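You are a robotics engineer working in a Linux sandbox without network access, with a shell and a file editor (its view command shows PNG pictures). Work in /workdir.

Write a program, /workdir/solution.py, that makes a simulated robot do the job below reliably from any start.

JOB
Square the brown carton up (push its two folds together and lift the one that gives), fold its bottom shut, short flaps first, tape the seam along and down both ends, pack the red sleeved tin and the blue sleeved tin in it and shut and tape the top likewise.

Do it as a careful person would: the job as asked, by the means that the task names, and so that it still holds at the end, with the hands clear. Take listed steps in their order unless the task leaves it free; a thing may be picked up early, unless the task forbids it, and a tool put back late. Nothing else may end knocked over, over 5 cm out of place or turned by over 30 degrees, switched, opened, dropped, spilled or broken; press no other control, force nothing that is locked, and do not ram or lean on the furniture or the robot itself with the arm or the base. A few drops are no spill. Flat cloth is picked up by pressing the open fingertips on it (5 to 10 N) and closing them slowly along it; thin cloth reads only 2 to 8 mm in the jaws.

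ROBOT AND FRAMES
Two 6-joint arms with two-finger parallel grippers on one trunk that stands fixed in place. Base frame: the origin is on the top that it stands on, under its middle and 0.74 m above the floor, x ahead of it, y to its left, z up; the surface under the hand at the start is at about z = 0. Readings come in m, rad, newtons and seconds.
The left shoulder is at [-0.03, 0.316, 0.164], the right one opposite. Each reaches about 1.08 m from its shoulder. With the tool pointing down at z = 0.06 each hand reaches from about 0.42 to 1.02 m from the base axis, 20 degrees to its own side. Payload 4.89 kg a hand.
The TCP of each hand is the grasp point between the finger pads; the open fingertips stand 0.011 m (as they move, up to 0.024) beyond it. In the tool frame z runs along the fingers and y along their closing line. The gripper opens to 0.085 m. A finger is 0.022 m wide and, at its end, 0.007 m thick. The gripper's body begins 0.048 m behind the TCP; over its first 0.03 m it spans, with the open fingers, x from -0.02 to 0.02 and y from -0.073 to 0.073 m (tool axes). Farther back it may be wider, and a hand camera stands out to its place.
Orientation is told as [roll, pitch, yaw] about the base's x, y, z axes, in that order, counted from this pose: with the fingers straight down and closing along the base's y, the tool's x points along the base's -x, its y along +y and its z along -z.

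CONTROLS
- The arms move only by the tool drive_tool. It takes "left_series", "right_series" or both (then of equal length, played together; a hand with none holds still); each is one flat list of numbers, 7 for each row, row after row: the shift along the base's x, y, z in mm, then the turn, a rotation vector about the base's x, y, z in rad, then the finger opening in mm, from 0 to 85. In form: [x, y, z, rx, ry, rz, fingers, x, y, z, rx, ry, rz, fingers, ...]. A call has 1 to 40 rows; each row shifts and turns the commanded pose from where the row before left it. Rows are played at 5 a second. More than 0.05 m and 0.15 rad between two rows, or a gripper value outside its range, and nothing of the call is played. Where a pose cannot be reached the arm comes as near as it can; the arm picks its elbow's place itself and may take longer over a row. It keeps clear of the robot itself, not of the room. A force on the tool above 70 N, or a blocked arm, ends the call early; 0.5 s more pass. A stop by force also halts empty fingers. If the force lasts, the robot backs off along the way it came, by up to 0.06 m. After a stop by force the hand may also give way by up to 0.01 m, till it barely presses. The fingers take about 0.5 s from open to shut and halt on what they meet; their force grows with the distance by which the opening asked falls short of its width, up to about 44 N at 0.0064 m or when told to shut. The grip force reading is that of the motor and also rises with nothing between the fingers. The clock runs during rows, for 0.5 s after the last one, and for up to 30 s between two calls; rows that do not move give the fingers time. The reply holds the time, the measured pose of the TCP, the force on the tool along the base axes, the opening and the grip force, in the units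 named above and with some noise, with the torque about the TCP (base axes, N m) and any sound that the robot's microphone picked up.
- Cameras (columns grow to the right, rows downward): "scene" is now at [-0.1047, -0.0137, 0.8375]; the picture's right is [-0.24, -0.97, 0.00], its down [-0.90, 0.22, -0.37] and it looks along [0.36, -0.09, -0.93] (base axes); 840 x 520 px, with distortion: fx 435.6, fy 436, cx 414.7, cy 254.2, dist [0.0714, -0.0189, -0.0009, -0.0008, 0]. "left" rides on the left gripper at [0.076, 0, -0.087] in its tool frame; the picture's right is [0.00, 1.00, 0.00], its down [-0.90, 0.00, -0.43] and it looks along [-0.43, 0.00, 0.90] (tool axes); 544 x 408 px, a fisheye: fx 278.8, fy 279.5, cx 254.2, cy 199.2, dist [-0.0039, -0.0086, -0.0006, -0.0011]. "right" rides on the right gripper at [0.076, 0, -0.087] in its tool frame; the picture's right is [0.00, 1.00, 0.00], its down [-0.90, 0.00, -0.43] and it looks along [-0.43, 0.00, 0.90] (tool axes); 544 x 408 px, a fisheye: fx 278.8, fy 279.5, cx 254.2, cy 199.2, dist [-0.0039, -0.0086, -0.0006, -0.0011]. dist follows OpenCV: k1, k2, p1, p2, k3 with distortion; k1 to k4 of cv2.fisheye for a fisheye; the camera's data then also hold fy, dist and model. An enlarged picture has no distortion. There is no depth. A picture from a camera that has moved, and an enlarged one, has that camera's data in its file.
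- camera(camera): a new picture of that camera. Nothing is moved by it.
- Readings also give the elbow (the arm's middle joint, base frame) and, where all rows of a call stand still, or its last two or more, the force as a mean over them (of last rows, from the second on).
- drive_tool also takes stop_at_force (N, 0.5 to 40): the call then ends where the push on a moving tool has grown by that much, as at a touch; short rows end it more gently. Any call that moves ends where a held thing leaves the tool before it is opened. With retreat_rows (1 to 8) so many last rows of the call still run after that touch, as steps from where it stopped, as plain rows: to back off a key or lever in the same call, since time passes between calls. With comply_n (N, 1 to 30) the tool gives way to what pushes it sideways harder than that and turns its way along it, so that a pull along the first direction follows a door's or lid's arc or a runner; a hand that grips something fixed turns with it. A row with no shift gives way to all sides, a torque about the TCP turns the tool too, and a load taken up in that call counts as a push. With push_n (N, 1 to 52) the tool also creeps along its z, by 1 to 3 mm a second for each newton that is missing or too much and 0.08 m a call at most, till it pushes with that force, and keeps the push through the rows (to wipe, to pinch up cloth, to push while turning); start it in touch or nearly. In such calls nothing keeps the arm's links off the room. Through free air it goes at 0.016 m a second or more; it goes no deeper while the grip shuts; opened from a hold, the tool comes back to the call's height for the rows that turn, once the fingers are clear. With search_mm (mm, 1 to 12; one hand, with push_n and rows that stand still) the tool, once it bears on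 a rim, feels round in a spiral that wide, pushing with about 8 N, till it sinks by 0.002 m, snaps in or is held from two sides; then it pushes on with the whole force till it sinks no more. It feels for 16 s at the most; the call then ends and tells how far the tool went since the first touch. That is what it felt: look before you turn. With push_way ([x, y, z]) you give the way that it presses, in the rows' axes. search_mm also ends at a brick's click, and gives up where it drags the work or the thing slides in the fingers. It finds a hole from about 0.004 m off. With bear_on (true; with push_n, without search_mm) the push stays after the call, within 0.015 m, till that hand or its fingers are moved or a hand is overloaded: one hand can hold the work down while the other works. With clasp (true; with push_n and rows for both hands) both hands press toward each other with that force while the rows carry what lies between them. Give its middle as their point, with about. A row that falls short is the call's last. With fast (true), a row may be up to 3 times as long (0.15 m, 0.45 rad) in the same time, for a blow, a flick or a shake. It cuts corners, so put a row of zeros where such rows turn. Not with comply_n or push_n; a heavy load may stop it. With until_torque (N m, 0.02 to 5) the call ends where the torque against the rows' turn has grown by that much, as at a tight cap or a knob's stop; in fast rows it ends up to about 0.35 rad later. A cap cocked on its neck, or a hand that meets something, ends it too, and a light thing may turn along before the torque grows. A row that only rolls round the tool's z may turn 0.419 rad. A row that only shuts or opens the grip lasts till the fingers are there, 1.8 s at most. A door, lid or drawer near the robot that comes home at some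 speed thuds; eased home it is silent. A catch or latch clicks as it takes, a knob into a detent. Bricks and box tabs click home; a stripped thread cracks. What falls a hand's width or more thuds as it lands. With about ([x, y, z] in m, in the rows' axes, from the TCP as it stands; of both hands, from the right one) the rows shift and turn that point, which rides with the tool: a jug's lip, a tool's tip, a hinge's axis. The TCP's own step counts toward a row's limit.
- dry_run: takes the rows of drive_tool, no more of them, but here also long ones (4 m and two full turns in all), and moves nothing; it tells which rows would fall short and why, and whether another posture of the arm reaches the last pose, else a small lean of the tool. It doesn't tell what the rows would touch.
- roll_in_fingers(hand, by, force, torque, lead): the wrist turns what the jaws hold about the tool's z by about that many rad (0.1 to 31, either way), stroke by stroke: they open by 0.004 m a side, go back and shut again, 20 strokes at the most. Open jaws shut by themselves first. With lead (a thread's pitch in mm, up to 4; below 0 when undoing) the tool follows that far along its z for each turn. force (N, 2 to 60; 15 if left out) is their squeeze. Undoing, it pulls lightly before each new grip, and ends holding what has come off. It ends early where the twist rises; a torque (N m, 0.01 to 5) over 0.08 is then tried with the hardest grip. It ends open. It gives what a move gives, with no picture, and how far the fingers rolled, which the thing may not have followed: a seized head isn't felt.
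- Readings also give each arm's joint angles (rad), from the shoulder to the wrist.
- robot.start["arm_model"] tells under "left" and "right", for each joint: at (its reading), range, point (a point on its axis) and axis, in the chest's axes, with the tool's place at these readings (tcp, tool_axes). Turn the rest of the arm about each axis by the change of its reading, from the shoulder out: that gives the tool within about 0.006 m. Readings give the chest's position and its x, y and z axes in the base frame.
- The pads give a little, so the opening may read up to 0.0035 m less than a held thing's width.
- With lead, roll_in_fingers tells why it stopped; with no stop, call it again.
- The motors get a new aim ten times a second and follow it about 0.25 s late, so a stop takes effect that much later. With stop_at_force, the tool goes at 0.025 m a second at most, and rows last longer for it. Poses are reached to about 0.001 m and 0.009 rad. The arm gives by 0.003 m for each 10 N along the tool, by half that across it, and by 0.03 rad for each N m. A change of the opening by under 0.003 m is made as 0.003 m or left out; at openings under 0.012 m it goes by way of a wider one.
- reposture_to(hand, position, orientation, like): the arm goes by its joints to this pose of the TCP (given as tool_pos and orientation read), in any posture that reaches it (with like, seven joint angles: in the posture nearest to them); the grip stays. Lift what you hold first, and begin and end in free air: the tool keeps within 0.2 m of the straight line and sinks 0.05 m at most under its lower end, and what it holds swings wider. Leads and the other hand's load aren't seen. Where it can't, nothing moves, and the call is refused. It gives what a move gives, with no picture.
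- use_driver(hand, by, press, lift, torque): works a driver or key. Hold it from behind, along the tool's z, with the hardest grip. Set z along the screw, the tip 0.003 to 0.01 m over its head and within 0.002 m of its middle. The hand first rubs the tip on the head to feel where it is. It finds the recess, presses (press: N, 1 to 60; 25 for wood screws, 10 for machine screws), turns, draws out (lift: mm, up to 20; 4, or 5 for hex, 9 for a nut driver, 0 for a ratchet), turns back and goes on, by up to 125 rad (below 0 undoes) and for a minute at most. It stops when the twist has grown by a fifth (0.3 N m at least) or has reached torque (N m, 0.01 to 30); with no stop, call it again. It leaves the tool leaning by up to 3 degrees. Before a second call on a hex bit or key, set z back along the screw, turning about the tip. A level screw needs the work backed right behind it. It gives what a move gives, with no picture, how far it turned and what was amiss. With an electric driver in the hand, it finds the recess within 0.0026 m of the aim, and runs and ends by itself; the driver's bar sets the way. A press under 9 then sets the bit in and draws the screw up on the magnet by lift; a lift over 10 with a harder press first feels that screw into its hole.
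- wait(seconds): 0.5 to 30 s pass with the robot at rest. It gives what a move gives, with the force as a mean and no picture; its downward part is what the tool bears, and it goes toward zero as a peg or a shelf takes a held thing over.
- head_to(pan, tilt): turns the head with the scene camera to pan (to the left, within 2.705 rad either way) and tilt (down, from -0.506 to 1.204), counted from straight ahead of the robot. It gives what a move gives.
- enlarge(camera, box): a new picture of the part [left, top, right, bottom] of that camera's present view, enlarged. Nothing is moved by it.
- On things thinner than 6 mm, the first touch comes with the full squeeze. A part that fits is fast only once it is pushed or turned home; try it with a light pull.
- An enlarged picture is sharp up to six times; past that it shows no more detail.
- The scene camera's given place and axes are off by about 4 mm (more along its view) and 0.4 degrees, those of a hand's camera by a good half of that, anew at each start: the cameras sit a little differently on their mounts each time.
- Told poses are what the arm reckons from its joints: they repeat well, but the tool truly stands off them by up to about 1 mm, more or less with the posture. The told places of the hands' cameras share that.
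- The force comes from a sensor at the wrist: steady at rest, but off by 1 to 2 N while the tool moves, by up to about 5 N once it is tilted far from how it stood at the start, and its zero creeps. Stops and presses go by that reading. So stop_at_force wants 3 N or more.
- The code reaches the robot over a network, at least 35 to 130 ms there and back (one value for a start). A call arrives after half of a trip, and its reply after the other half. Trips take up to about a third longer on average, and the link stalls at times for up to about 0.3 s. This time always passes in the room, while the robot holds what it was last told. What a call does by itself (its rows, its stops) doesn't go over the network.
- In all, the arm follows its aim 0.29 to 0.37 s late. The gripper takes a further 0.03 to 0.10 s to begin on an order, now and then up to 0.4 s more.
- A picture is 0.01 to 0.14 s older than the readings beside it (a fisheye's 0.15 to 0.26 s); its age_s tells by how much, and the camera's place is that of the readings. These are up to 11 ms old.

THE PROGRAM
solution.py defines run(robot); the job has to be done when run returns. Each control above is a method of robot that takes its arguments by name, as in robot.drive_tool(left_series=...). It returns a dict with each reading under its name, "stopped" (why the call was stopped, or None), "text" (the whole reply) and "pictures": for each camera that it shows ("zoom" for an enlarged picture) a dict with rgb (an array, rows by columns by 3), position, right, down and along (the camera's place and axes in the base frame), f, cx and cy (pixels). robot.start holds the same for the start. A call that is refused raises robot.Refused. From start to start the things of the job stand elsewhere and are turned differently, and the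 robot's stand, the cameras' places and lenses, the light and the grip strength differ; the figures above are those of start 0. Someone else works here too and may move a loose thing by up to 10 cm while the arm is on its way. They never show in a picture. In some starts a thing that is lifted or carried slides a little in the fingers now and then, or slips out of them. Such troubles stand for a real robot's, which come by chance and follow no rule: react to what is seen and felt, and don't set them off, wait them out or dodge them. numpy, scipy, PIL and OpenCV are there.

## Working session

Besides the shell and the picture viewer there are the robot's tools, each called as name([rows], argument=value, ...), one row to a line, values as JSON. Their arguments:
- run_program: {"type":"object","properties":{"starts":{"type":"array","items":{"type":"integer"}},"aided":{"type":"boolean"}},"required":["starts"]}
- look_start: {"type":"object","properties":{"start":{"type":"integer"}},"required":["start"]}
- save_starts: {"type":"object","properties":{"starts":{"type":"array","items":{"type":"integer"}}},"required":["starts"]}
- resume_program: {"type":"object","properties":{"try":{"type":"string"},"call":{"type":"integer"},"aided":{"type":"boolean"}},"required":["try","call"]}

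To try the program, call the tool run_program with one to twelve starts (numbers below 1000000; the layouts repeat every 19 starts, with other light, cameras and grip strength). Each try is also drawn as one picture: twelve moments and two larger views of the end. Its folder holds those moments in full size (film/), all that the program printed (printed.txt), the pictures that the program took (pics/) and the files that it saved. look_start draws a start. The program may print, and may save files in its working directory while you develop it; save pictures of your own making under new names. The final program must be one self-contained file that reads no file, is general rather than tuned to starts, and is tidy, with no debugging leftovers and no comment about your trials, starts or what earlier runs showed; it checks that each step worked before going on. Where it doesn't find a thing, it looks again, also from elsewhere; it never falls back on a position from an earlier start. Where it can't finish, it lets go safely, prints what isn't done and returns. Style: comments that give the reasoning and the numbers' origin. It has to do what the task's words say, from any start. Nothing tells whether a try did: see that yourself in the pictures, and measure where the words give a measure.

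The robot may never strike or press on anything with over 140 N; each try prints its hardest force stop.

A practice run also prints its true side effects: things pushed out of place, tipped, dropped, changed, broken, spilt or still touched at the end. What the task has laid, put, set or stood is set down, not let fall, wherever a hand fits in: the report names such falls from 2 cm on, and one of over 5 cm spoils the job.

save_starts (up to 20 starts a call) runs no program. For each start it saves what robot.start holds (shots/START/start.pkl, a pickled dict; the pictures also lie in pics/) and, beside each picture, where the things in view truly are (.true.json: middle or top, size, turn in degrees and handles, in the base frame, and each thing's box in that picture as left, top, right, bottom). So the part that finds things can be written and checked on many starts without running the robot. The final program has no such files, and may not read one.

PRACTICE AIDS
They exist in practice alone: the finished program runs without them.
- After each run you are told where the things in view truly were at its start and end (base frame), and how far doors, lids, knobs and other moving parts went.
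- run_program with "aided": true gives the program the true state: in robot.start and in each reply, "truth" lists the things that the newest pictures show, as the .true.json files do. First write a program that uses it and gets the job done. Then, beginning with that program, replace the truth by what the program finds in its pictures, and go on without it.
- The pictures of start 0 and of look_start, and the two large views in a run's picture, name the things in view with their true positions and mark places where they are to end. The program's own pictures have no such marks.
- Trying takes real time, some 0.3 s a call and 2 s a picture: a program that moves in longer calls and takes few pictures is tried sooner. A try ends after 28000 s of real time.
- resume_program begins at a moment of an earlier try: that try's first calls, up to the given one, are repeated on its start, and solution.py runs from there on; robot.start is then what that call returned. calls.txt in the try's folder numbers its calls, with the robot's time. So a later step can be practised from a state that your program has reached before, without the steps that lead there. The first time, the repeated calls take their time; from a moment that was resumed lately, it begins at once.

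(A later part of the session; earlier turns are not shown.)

```bash
cd /workdir && export OMP_NUM_THREADS=1 && python - <<'E'
exec(open('/tmp/ed1.py').read())
cut('e_job.py',"        gun_aside, gun_at_hand =","        def packing(name, corner",'''        gun_aside = self.gun_is_aside, self.return_gun

        def placed_for(moves_of):
            return partial(self.box_is_placed, moves_of), self.steer

        def closing(name, end):
            return [(f"fold the {name}'s short flaps", tins, gun_aside, placed_for(self.plan.closing),
                     (self.long_flaps_are_clear, self.spread_long_flaps), (lambda: min(self.box.folded[:2]) > 45, self.fold_short_flaps)),
                    (f"fold the {name}'s long flaps", tins, gun_aside, placed_for(self.plan.long_folding),
                     (lambda: min(self.box.folded[2:]) > 40, self.fold_long_flaps)),
                    (f"tape the {name}", tins, placed_for(self.plan.taping), (self.gun_is_at_hand, self.fetch_gun),
                     (lambda: end in self.box.shut, self.tape))]

''')
sub('e_job.py','''            return at_site(f"pack the {name}", lambda box: [self.plan.packing(box, corner)], *stages,
                           (lambda: name in self.packed, partial(self.pack, name, corner)))
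''','''            return (f"pack the {name}", tins, gun_aside, placed_for(lambda box: [self.plan.packing(box, corner)]), *stages,
                    (lambda: name in self.packed, partial(self.pack, name, corner)))
''')
import re
s=open('dev/kmock.py').read()
s=s.replace("rolling_site gun_spot gun_stays reserved","rolling_site reserved").replace("%+d gun%s %.0fs'","%+d %.0fs'").replace("P(job.gun_spot)+[job.gun_stays],","")
s=s.replace("""    job=S.Job(rob);""","""    if not hasattr(S.Job,'lift0'): S.Job.lift0=S.Job.lift
    drops=[seed is not None and seed>=1000 and 1+seed%2]
    def lift(j,arm,name,grip):
        p0=j.places[name]; S.Job.lift0(j,arm,name,grip)
        if traceback.extract_stack()[-2].name!='tape': return
        drops[0]-=1
        if drops[0]: return
        for _ in range(2000):
            f=S.shifted(p0,np.array([[rng.uniform(-0.1,0.28),rng.uniform(-0.15,0.3),rng.uniform(-120,120)]]))[0]
            if j.plan.floor_room([f],S.BALLS['gun']).min()>-0.002: break
        notes.append('DROP %s'%np.round(S.table_place(f),2).tolist()); j.open(arm,0.016); j.set_place('gun',f); raise S.Trouble('moved')
    S.Job.lift=lift
    job=S.Job(rob);""")
s=s.replace("when=[-1 if seed is None else","when=[-1 if seed is None or seed>=1000 else")
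open('dev/kmock.py','w').write(s)
E
sed -n 115p dev/spy.py; W=330 dev/kall.sh
```

```text
            if k==1: log('  sites W',_mm(job.taping_site),'T',_mm(job.turning_site),job.sense,'S',_mm(job.squaring_site),_mm(job.rolling_site.frame),'gun',_mm(job.gun_spot))
0  OK sim 873 cpu 63 n21   W[0.3,-0.02,45.0] S[0.28,-0.06,-83.0,-0.06] T[0.31,-0.04,25.0]+1 16s ['gunway0']  
1  OK sim 831 cpu 20 n20   W[0.29,-0.0,45.0] S[0.3,0.14,-100.0,0.06] T[0.29,-0.0,45.0]+1 6s   
3  OK sim 871 cpu 36 n20   W[0.29,-0.0,45.0] S[0.3,-0.02,-83.0,-0.02] T[0.29,-0.0,45.0]+1 21s ['gunway24', 'gunway32']  
4  OK sim 875 cpu 28 n21   W[0.34,-0.07,45.0] S[0.33,-0.1,-90.0,-0.1] T[0.31,-0.08,5.0]+1 14s   
5  OK sim 887 cpu 67 n21   W[0.35,-0.07,45.0] S[0.28,-0.08,-83.0,-0.08] T[0.33,-0.08,25.0]+1 17s ['gunway0']  
6  OK sim 911 cpu 83 n21   W[0.3,-0.13,55.0] S[0.3,-0.11,-86.0,-0.11] T[0.31,-0.12,25.0]+1 31s ['gunway0'] {'e the carton': 5, 'e the bottom': 4, 'tape the top': 5} [('tape the bottom', ['tape', 'travel'], (-0.003, 'w2-Oupper', 'left'))]
7  OK sim 876 cpu 29 n21   W[0.34,-0.07,45.0] S[0.33,-0.1,-90.0,-0.1] T[0.33,-0.08,25.0]+1 15s   
8  OK sim 876 cpu 31 n21   W[0.34,-0.07,45.0] S[0.33,-0.1,-90.0,-0.1] T[0.33,-0.08,25.0]+1 13s ['gunway24']  
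9  OK sim 837 cpu 34 n20   W[0.29,-0.0,45.0] S[0.3,-0.02,-83.0,-0.02] T[0.29,-0.0,45.0]+1 19s ['gunway16', 'gunway24']  
10  OK sim 848 cpu 27 n20   W[0.29,-0.0,45.0] S[0.3,0.08,-90.0,0.0] T[0.29,-0.0,45.0]+1 12s ['gunway16']  
11  OK sim 880 cpu 38 n21   W[0.3,-0.1,55.0] S[0.3,-0.1,-83.0,-0.1] T[0.31,-0.12,25.0]+1 20s ['gunway16']  
12  OK sim 870 cpu 41 n20   W[0.29,-0.0,45.0] S[0.3,-0.02,-83.0,-0.02] T[0.29,-0.0,45.0]+1 23s ['gunway32', 'gunway40']  
13  OK sim 930 cpu 73 n23   W[0.3,-0.02,45.0] S[0.23,-0.04,-76.0,-0.08] T[0.26,-0.08,25.0]+1 16s ['gunway0', 'gunway24']  
14  OK sim 936 cpu 76 n23   W[0.3,-0.02,45.0] S[0.26,-0.02,-83.0,-0.06] T[0.23,-0.08,25.0]+1 19s ['gunway0', 'gunway24']  
15  OK sim 867 cpu 41 n20   W[0.29,-0.0,45.0] S[0.3,-0.02,-83.0,-0.02] T[0.29,-0.0,45.0]+1 24s ['gunway24']  
16  OK sim 858 cpu 40 n20   W[0.29,-0.0,45.0] S[0.3,-0.02,-83.0,-0.02] T[0.29,-0.0,45.0]+1 23s ['gunway16']  
17  OK sim 865 cpu 36 n20   W[0.29,-0.0,45.0] S[0.3,-0.02,-83.0,-0.02] T[0.29,-0.0,45.0]+1 19s ['gunway32', 'gunway24']  
18  OK sim 920 cpu 56 n22   W[0.29,-0.0,45.0] S[0.23,-0.04,-76.0,-0.08] T[0.28,-0.04,25.0]+1 18s ['gunway0']  
```

```bash
cd /workdir && export OMP_NUM_THREADS=1 && sed -i "115s/,'gun',_mm(job.gun_spot))/)/" dev/spy.py && sed -i 's/mm(mv\[-1\].way)/mm(mv[-1].way[0])/' /tmp/q6.py && python /tmp/q6.py | grep -v "no room\|has no r" ; W=420 dev/kall.sh 4:1000 4:1001 4:1002 4:1003 4:1004 4:1005 5:1006 5:1007 5:1008 5:1009 5:1010 5:1011 12:1012 12:1013 12:1014 12:1015 12:1016 12:1017 0:1018 0:1019 0:1020 0:1021 0:1022 0:1023
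```

```text
0 (320 -116 55.0) no spot to pass the gu ['handing_over'] 0.9s
2 (335 -116 55.0) no spot to pass the gu ['handing_over'] 0.9s
3 (320 -130 55.0) no spot to pass the gu ['handing_over'] 0.6s
6 (350 -116 55.0) [44, 10, 37, 24, 24, 15, 15, 34, 18, 38, 9, 38, 24, 24, 7, 7, 33, 18, 12, 12, 3] (180 -200 -75.0) 0.7s
7 (335 -130 55.0) no spot to pass the gu ['handing_over'] 0.6s
13 (350 -130 55.0) [44, 4, 39, 24, 24, 20, 20, 34, 18, 44, 6, 35, 24, 24, 5, 5, 33, 18, 12, 12, 2] (180 -220 -75.0) 0.9s
27 (305 -130 55.0) [42, 9, 41, 24, 24, 30, 30, 33, 18, 27, 5, 25, 9, 9, 30, 30, 33, 18, 12, 12, 4] (320 -480 -135.0) 0.9s
41 (320 -116 45.0) no spot to pass the gu ['handing_over'] 0.8s
49 (305 -158 45.0) no spot to pass the gu ['handing_over'] 1.0s
51
0 1018 OK sim 928 cpu 29 n23 {'tape': 3}  ['gunway0', 'DROP [0.12, -0.24, -168.55]', 'gunway32']  
0 1019 OK sim 957 cpu 39 n25 {'fetch_gun': 3, 'tape': 3}  ['gunway0', 'DROP [0.26, -0.2, -163.65]', 'gunway16', 'gunway40'] {'tape the top': 5} 
0 1020 OK sim 904 cpu 28 n22 {'tape': 3}  ['gunway0', 'DROP [0.26, -0.22, 156.85]', 'gunway32']  
0 1021 OK sim 949 cpu 43 n24 {'tape': 3}  ['gunway0', 'DROP [0.1, -0.15, 98.17]', 'gunway24']  
0 1022 OK sim 975 cpu 56 n25 {'tape': 3, 'return_gun': 3}  ['gunway0', 'DROP [0.29, -0.31, 120.81]', 'gunway32']  
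0 1023 OK sim 944 cpu 30 n24 {'fetch_gun': 3, 'tape': 3}  ['gunway32', 'DROP [0.27, -0.23, -162.03]', 'gunway16', 'gunway40']  
4 1000 OK sim 905 cpu 15 n23 {'tape': 3}  ['DROP [0.35, -0.32, -147.3]', 'gunway24']  
4 1001 OK sim 945 cpu 62 n24 {'fetch_gun': 3, 'tape': 3}  ['gunway16', 'DROP [0.25, -0.23, 167.74]', 'gunway0'] {'tape the top': 5} 
4 1002 OK sim 926 cpu 23 n23 {'tape': 3}  ['gunway16', 'DROP [0.25, -0.37, 95.76]'] {'e the bottom': 5, 'tape the top': 5} 
4 1003 OK sim 928 cpu 23 n23 {'tape': 3}  ['DROP [0.37, -0.36, 126.66]', 'gunway32', 'gunway24']  
4 1004 OK sim 920 cpu 17 n23 {'tape': 3}  ['DROP [0.18, -0.21, 122.93]', 'gunway16']  
4 1005 OK sim 930 cpu 47 n23 {'tape': 3}  ['DROP [0.17, -0.22, 148.47]', 'gunway0']  
5 1006 OK sim 982 cpu 47 n25 {'tape': 3}  ['gunway0', 'DROP [0.09, -0.17, -132.05]', 'gunway40', 'gunway16']  
5 1007 FAIL put the tape gun back: Trouble('it did not work in 6 tries') [('accomplish', 1820)] sim 1069 cpu 68 n30 {'fetch_gun': 3, 'tape': 3, 'return_gun': 6}  ['gunway0', 'DROP [0.13, -0.29, 121.88]']  
5 1008 OK sim 1028 cpu 59 n27 {'drag_carton': 3, 'tape': 3}  ['gunway0', 'DROP [0.36, -0.34, 106.95]', 'gunway32', 'gunway16'] {'the box over': 5} 
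5 1009 OK sim 1007 cpu 33 n27 {'tape': 3, 'return_gun': 4}  ['gunway0', 'DROP [0.32, -0.3, -134.43]', 'gunway16']  
5 1010 FAIL put the tape gun back: Trouble('it did not work in 6 tries') [('accomplish', 1820)] sim 1019 cpu 57 n28 {'tape': 3, 'return_gun': 6}  ['gunway0', 'DROP [0.14, -0.09, 56.64]', 'gunway24']  
5 1011 FAIL put the tape gun back: Trouble('it did not work in 6 tries') [('accomplish', 1820)] sim 1026 cpu 47 n29 {'tape': 3, 'return_gun': 6}  ['gunway0', 'DROP [0.21, -0.24, 121.32]']  
12 1012 OK sim 944 cpu 16 n23 {'tape': 3}  ['gunway32', 'DROP [0.2, -0.17, 141.95]', 'gunway24', 'gunway40']  
12 1013 OK sim 944 cpu 21 n23 {'tape': 3}  ['gunway24', 'DROP [0.32, -0.36, 88.83]', 'gunway32']  
12 1014 OK sim 908 cpu 17 n22 {'tape': 3}  ['gunway32', 'DROP [0.22, -0.3, 110.16]', 'gunway24']  
12 1015 OK sim 915 cpu 22 n23 {'fetch_gun': 3, 'tape': 3}  ['gunway32', 'DROP [0.2, -0.16, 165.57]', 'gunway24']  
12 1016 OK sim 939 cpu 19 n23 {'tape': 3}  ['gunway24', 'DROP [0.37, -0.29, 95.14]']  
12 1017 OK sim 908 cpu 14 n22 {'tape': 3}  ['gunway32', 'DROP [0.25, -0.37, 121.36]', 'gunway16', 'gunway24']  
```

```bash
cd /workdir && export OMP_NUM_THREADS=1 && cat > /tmp/q8.py <<'E'
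import sys; sys.path.insert(0,'/workdir/dev')
from see import *
from itertools import product
j=job_at('074_start120',1); P=j.plan; home=j.places['gun']
for site in (0.32,-0.116,55),(0.305,-0.13,55):
  with P.supposing(without=['carton',*S.TINS],box=S.upside_down(S.on_table(*site)).roofed()):
    spots=np.array([S.on_table(*s) for s in product(S.sweep(0.02,0.5,0.015),S.sweep(-0.7,0.2,0.015),range(0,360,10))])
    room=P.floor_room(spots,S.GUN_BALLS,['gun']); spots,room=spots[room>0.004],room[room>0.004]; print(len(spots))
    h=np.concatenate([P.handling(j.left,'gun',spots[k:k+1000],S.TAPING_GRIP) for k in range(0,len(spots),1000)]); ok=h>0.002; spots,room,h=spots[ok],room[ok],h[ok]; print(len(spots))
    R=np.array([j.cell.rate(j.right,[S.Move(S.reaching(home,g)+S.reaching(s,g)) for s in spots],0.05,work='gun') for g in S.GUN_GRIPS]); r=R.max(0)
    R1=np.array([j.cell.rate(j.right,[S.Move(S.reaching(s,g)) for s in spots],0.05,work='gun') for g in S.GUN_GRIPS]).max(0)
    print('home',[round(1000*j.cell.rate(j.right,[S.Move(S.reaching(home,g))],0.05,work='gun')[0]) for g in S.GUN_GRIPS])
    m=np.min([room,h,r],0)
    for k in np.argsort(-m)[:6]: print(mm(spots[k]),np.round(np.array([room[k],h[k],r[k]])*1000),R[:,k].argmax())
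    m=np.min([room,h,R1],0)
    for k in np.argsort(-m)[:6]: print('  any',mm(spots[k]),np.round(np.array([room[k],h[k],R1[k]])*1000))
E
python /tmp/q8.py
```

```text
10140
21
home [-2, -2, 3, 3, 0, 0, 16, 16, -13, 7, 35, 35, 15]
(320 -445 -140.0) [12.  6. 35.] 10
(320 -460 -140.0) [14.  5. 35.] 10
(320 -430 -140.0) [12.  4. 35.] 10
(305 -460 -140.0) [ 8.  3. 35.] 10
(110 -115 -140.0) [18.  2.  3.] 2
(95 -130 -130.0) [22.  2. -2.] 0
  any (125 -115 -130.0) [ 7. 12. 17.]
  any (110 -115 -130.0) [ 7. 12.  6.]
  any (95 -130 -140.0) [32.  6. 11.]
  any (95 -115 -140.0) [21. 15.  6.]
  any (320 -445 -140.0) [12.  6. 44.]
  any (95 -100 -140.0) [ 7. 16.  6.]
9518
21
home [-2, -2, 3, 3, 0, 0, 16, 16, -13, 7, 35, 35, 15]
(305 -460 -140.0) [ 8. 10. 35.] 10
(350 -490 -130.0) [ 7.  8. 29.] 10
(320 -475 -140.0) [17.  7. 35.] 10
(320 -460 -140.0) [14.  6. 35.] 10
(320 -445 -140.0) [12.  6. 35.] 10
(320 -430 -140.0) [12.  5. 35.] 10
  any (305 -460 -140.0) [ 8. 10. 44.]
  any (125 -115 -130.0) [ 7.  9. 13.]
  any (350 -490 -130.0) [ 7.  8. 41.]
  any (320 -475 -140.0) [17.  7. 44.]
  any (110 -115 -130.0) [ 7. 12.  6.]
  any (320 -460 -140.0) [14.  6. 44.]
```

```bash
cd /workdir && export OMP_NUM_THREADS=1 && python - <<'E'
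exec(open('/tmp/ed1.py').read())
cut('b_arm.py',"        if not moves:\n            return np.zeros(0)","    @staticmethod\n    def merit",'''        rooms = np.full(len(moves), -1.0)
        if moves:
            joints, reached = arm.solve(np.array([move.poses for move in moves]))
            smooth = np.abs(np.diff(joints, axis=1)).max((1, 2), initial=0) < 2.5   # no joint has to go round
            possible = np.flatnonzero(reached.all(1) & smooth)
            balls, room = self.arm_room(arm, joints[possible], opening, load, work)
            room = room.min(1)
            beside = self.other(arm).body(FOLDED_BACK, OPEN, NO_LOAD)[0] if beside is None else beside
            if len(beside) and (room > 0).any():
                room[room > 0] = np.minimum(room[room > 0], room_between(balls[room > 0], beside))
            for k, own_balls, rooms[k] in zip(possible, balls, room):
                moves[k].balls = own_balls
        for move, move.room in zip(moves, rooms):
            move.arm, move.opening = arm, opening
        return rooms

''')
sub('e_job.py',"""        moves = [Move(reaching(spot, grip)) for spot in spots]
        lifted = self.cell.rate(arm, [Move(move.poses[2:]) for move in moves], JAWS[name], load_of(name, grip), name)
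        return np.minimum(self.cell.rate(arm, moves, JAWS[name], work=name), lifted)
""","""        poses = np.array(spots)[:, None] @ reaching(np.eye(4), grip)
        room = self.cell.rate(arm, list(map(Move, poses[:, 2:])), JAWS[name], load_of(name, grip), name)   # lifted
        room[room > 0] = np.minimum(room[room > 0], self.cell.rate(arm, list(map(Move, poses[room > 0, :2])), JAWS[name], work=name))
        return room
""")
sub('e_job.py',"order = np.argsort(-merit)[:1000]","order = np.argsort(-merit)[:4000 // len(grips) ** 2]")
cut('e_job.py',"    def handing_over(","    def taping_site(",'''    def handing_over(self, place, home, arm, reserved):
        """An arm's move that lays the gun where the left hand can take it for taping, and the right one to take it home."""
        spots, rooms = self.parking("gun", GUN_SPOTS, [TAPING_GRIP], reserved)
        spots, rooms = spots[rooms > 0][:120], rooms[rooms > 0][:120]
        there, back = ([Move(reaching(end, grip) + reaching(spot, grip), (spot, grip)) for spot in spots for grip in GUN_GRIPS] for end in (place, home))
        rooms = np.minimum(rooms, self.cell.rate(self.right, back, JAWS["gun"], work="gun").reshape(-1, len(GUN_GRIPS)).max(1))
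        rooms = np.minimum(np.repeat(rooms, len(GUN_GRIPS)), self.cell.rate(arm, there, JAWS["gun"], work="gun"))
        if not (rooms > 0).any():
            raise Trouble("no spot to pass the gun from hand to hand")
        move = there[self.cell.merit(rooms).argmax()]
        move.room, move.moved = rooms[there.index(move)], laid_out(move.way[0], GUN_BALLS)
        return move

    def fetching(self, place, home, reserved):
        """The same by either arm, and if it can be to a spot clear of the reserved balls, where the gun may stay."""
        ways = list(product((self.right, self.left), (reserved, NO_LOAD)))
        return self.best(ways, lambda way: [self.handing_over(place, home, *way)], "to fetch the gun")[1][0]

''')
sub('e_job.py',"self.handing_over(gun, self.right, NO_LOAD)","self.handing_over(gun, gun, self.right, NO_LOAD)")
sub('e_job.py','plan.fetching(gun, self.reserved["gun"])','plan.fetching(gun, gun, self.reserved["gun"])')
sub('e_job.py','self.plan.fetching(self.places["gun"], self.reserved["gun"])','self.plan.fetching(self.places["gun"], self.home("gun"), self.reserved["gun"])')
sub('e_job.py','self.homes.get("gun", self.places["gun"]), 0.03','self.home("gun"), 0.03')
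sub('e_job.py','shifted(self.homes["gun"], np','shifted(self.home("gun"), np')
sub('e_job.py',"""    def missing(self):
""","""    def home(self, name):
        return self.homes.get(name, self.places[name])

    def missing(self):
""")
sub('e_job.py',"""PACKING_GRIPS = [""","""GUN_SPOTS = np.array([on_table(*spot) for spot in product(sweep(0.17, 0.44, 0.015), sweep(-0.52, -0.19, 0.015), range(110, 300, 10))])
PACKING_GRIPS = [""")
sub('e_job.py',"order = np.argsort(-merit)[:4000 // len(grips) ** 2]","order = np.argsort(-merit)[:5000]")
E
python /tmp/q6.py | grep -v "no room\|has no r"; W=330 dev/kall.sh 0 4 5 6 13 18;  W=420 dev/kall.sh 5:1007 5:1010 5:1011 5:1009
```

```text
0 (320 -116 55.0) [44, 16, 36, 24, 24, 30, 30, 20, 19, 38, 10, 30, 24, 24, 27, 27, 20, 19, 12, 12, 6] (312 -448 -140.0) 0.5s
2 (335 -116 55.0) no spot to pass the gu ['handing_over'] 0.5s
3 (320 -130 55.0) [44, 6, 30, 24, 24, 30, 30, 20, 19, 40, 6, 28, 26, 26, 24, 24, 20, 19, 12, 12, 6] (312 -463 -140.0) 0.5s
6 (350 -116 55.0) [44, 10, 37, 24, 24, 15, 15, 34, 18, 38, 9, 38, 24, 24, 7, 7, 33, 18, 12, 12, 5] (184 -262 150.0) 0.6s
7 (335 -130 55.0) no spot to pass the gu ['handing_over'] 0.5s
13 (350 -130 55.0) no spot to pass the gu ['handing_over'] 0.5s
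27 (305 -130 55.0) [42, 9, 41, 24, 24, 30, 30, 33, 18, 27, 5, 25, 9, 9, 30, 30, 33, 18, 12, 12, 13] (312 -463 -140.0) 0.5s
41 (320 -116 45.0) [23, 25, 26, 24, 24, 6, 6, 44, 18, 6, 25, 27, 24, 24, 1, 1, 22, 18, 12, 12, 5] (241 -305 170.0) 0.5s
49 (305 -158 45.0) [18, 18, 44, 26, 26, 13, 13, 44, 18, 1, 11, 39, 9, 9, 5, 5, 36, 18, 12, 12, 9] (312 -477 -140.0) 0.5s
51
0  FAIL plan: AttributeError("'NoneType' object has no attribute 'shape'") [('choose_pair', 483), ('room_between', 363), ('<genexpr>', 363)] sim 7 cpu 2 n0     
4  FAIL plan: AttributeError("'NoneType' object has no attribute 'shape'") [('choose_pair', 483), ('room_between', 363), ('<genexpr>', 363)] sim 7 cpu 3 n0     
5  FAIL plan: ValueError('operands could not be broadcast together with remapped shapes [original->remapped]: (2467,8,48,3)->(2467,8,newaxis,newaxis) (2478,8,3,1)->(2478,8,newaxis,newaxis)  and requested shape (48,1)') [('arm_room', 433), ('block_distance', 156), ('<genexpr>', 156)] sim 7 cpu 6 n0     
6  FAIL plan: ValueError('operands could not be broadcast together with remapped shapes [original->remapped]: (1620,8,48,3)->(1620,8,newaxis,newaxis) (1968,8,3,1)->(1968,8,newaxis,newaxis)  and requested shape (48,1)') [('arm_room', 433), ('block_distance', 156), ('<genexpr>', 156)] sim 7 cpu 21 n0     
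13  FAIL plan: AttributeError("'NoneType' object has no attribute 'shape'") [('choose_pair', 483), ('room_between', 363), ('<genexpr>', 363)] sim 7 cpu 3 n0     
18  FAIL plan: AttributeError("'NoneType' object has no attribute 'shape'") [('choose_pair', 483), ('room_between', 363), ('<genexpr>', 363)] sim 7 cpu 3 n0     
5 1007 FAIL square the carton: AttributeError("'NoneType' object has no attribute 'shape'") [('choose_pair', 483), ('room_between', 363), ('<genexpr>', 363)] sim 69 cpu 3 n2     
5 1009 FAIL square the carton: AttributeError("'NoneType' object has no attribute 'shape'") [('choose_pair', 483), ('room_between', 363), ('<genexpr>', 363)] sim 69 cpu 3 n2     
5 1010 FAIL square the carton: AttributeError("'NoneType' object has no attribute 'shape'") [('choose_pair', 483), ('room_between', 363), ('<genexpr>', 363)] sim 69 cpu 2 n2     
5 1011 FAIL square the carton: AttributeError("'NoneType' object has no attribute 'shape'") [('choose_pair', 483), ('room_between', 363), ('<genexpr>', 363)] sim 86 cpu 3 n3     
```

```bash
cd /workdir && export OMP_NUM_THREADS=1 && python - <<'E'
exec(open('/tmp/ed1.py').read())
old=open('/tmp/src_074/b_arm.py').read(); i=old.index("        if not moves:\n            return np.zeros(0)"); j=old.index("    @staticmethod\n    def merit")
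cut('b_arm.py',"        rooms = np.full(len(moves), -1.0)","    @staticmethod\n    def merit",old[i:j])
cut('e_job.py',"        poses = np.array(spots)[:, None] @ reaching","    def parking(",'''        poses = np.array(spots)[:, None] @ reaching(np.eye(4), grip)
        room = arm.solve(poses)[1].all(1) * 1.0
        for part, load in (poses[:, 2:], load_of(name, grip)), (poses[:, :2], NO_LOAD):
            room[room > 0] = np.minimum(room[room > 0], self.cell.rate(arm, list(map(Move, part[room > 0])), JAWS[name], load, name))
        return room

''')
E
W=330 dev/kall.sh 0 4 5 6 13 18;  W=420 dev/kall.sh 5:1007 5:1010 5:1011 5:1009
```

```text
0  OK sim 872 cpu 63 n21   W[0.3,-0.02,45.0] S[0.28,-0.06,-83.0,-0.06] T[0.31,-0.04,25.0]+1 17s ['gunway0']  
4  OK sim 876 cpu 28 n21   W[0.34,-0.07,45.0] S[0.33,-0.1,-90.0,-0.1] T[0.31,-0.08,5.0]+1 12s ['gunway24']  
5  OK sim 965 cpu 56 n24   W[0.34,-0.07,45.0] S[0.28,-0.08,-83.0,-0.08] T[0.33,-0.08,25.0]+1 8s ['gunway0', 'gunway24', 'gunway16']  
6  OK sim 907 cpu 63 n21   W[0.32,-0.12,55.0] S[0.3,-0.11,-86.0,-0.11] T[0.33,-0.12,25.0]+1 24s ['gunway0'] {'e the carton': 5} 
13  OK sim 922 cpu 62 n23   W[0.3,-0.02,45.0] S[0.23,-0.04,-76.0,-0.08] T[0.26,-0.08,25.0]+1 16s ['gunway0', 'gunway24', 'gunway16']  
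18  OK sim 926 cpu 51 n22   W[0.29,-0.0,45.0] S[0.23,-0.04,-76.0,-0.08] T[0.28,-0.04,25.0]+1 14s ['gunway0']  
5 1007 OK sim 982 cpu 42 n25 {'fetch_gun': 3, 'tape': 3}  ['gunway0', 'gunway24', 'DROP [0.31, -0.55, -133.12]', 'gunway16']  
5 1009 OK sim 988 cpu 66 n25 {'fetch_gun': 3, 'tape': 3}  ['gunway0', 'gunway24', 'DROP [0.26, -0.45, 142.77]', 'gunway16']  
5 1010 OK sim 983 cpu 55 n25 {'fetch_gun': 3, 'tape': 3}  ['gunway0', 'DROP [0.13, -0.09, 51.64]', 'gunway24', 'gunway16']  
5 1011 OK sim 1015 cpu 78 n26 {'fetch_gun': 3, 'tape': 3}  ['gunway0', 'gunway24', 'DROP [0.28, -0.48, -43.58]']  
```

```bash
cd /workdir && export OMP_NUM_THREADS=1 && python dev/build.py dev && rm -rf /tmp/src_075 && cp -r src /tmp/src_075
```

```text
(no output)
```

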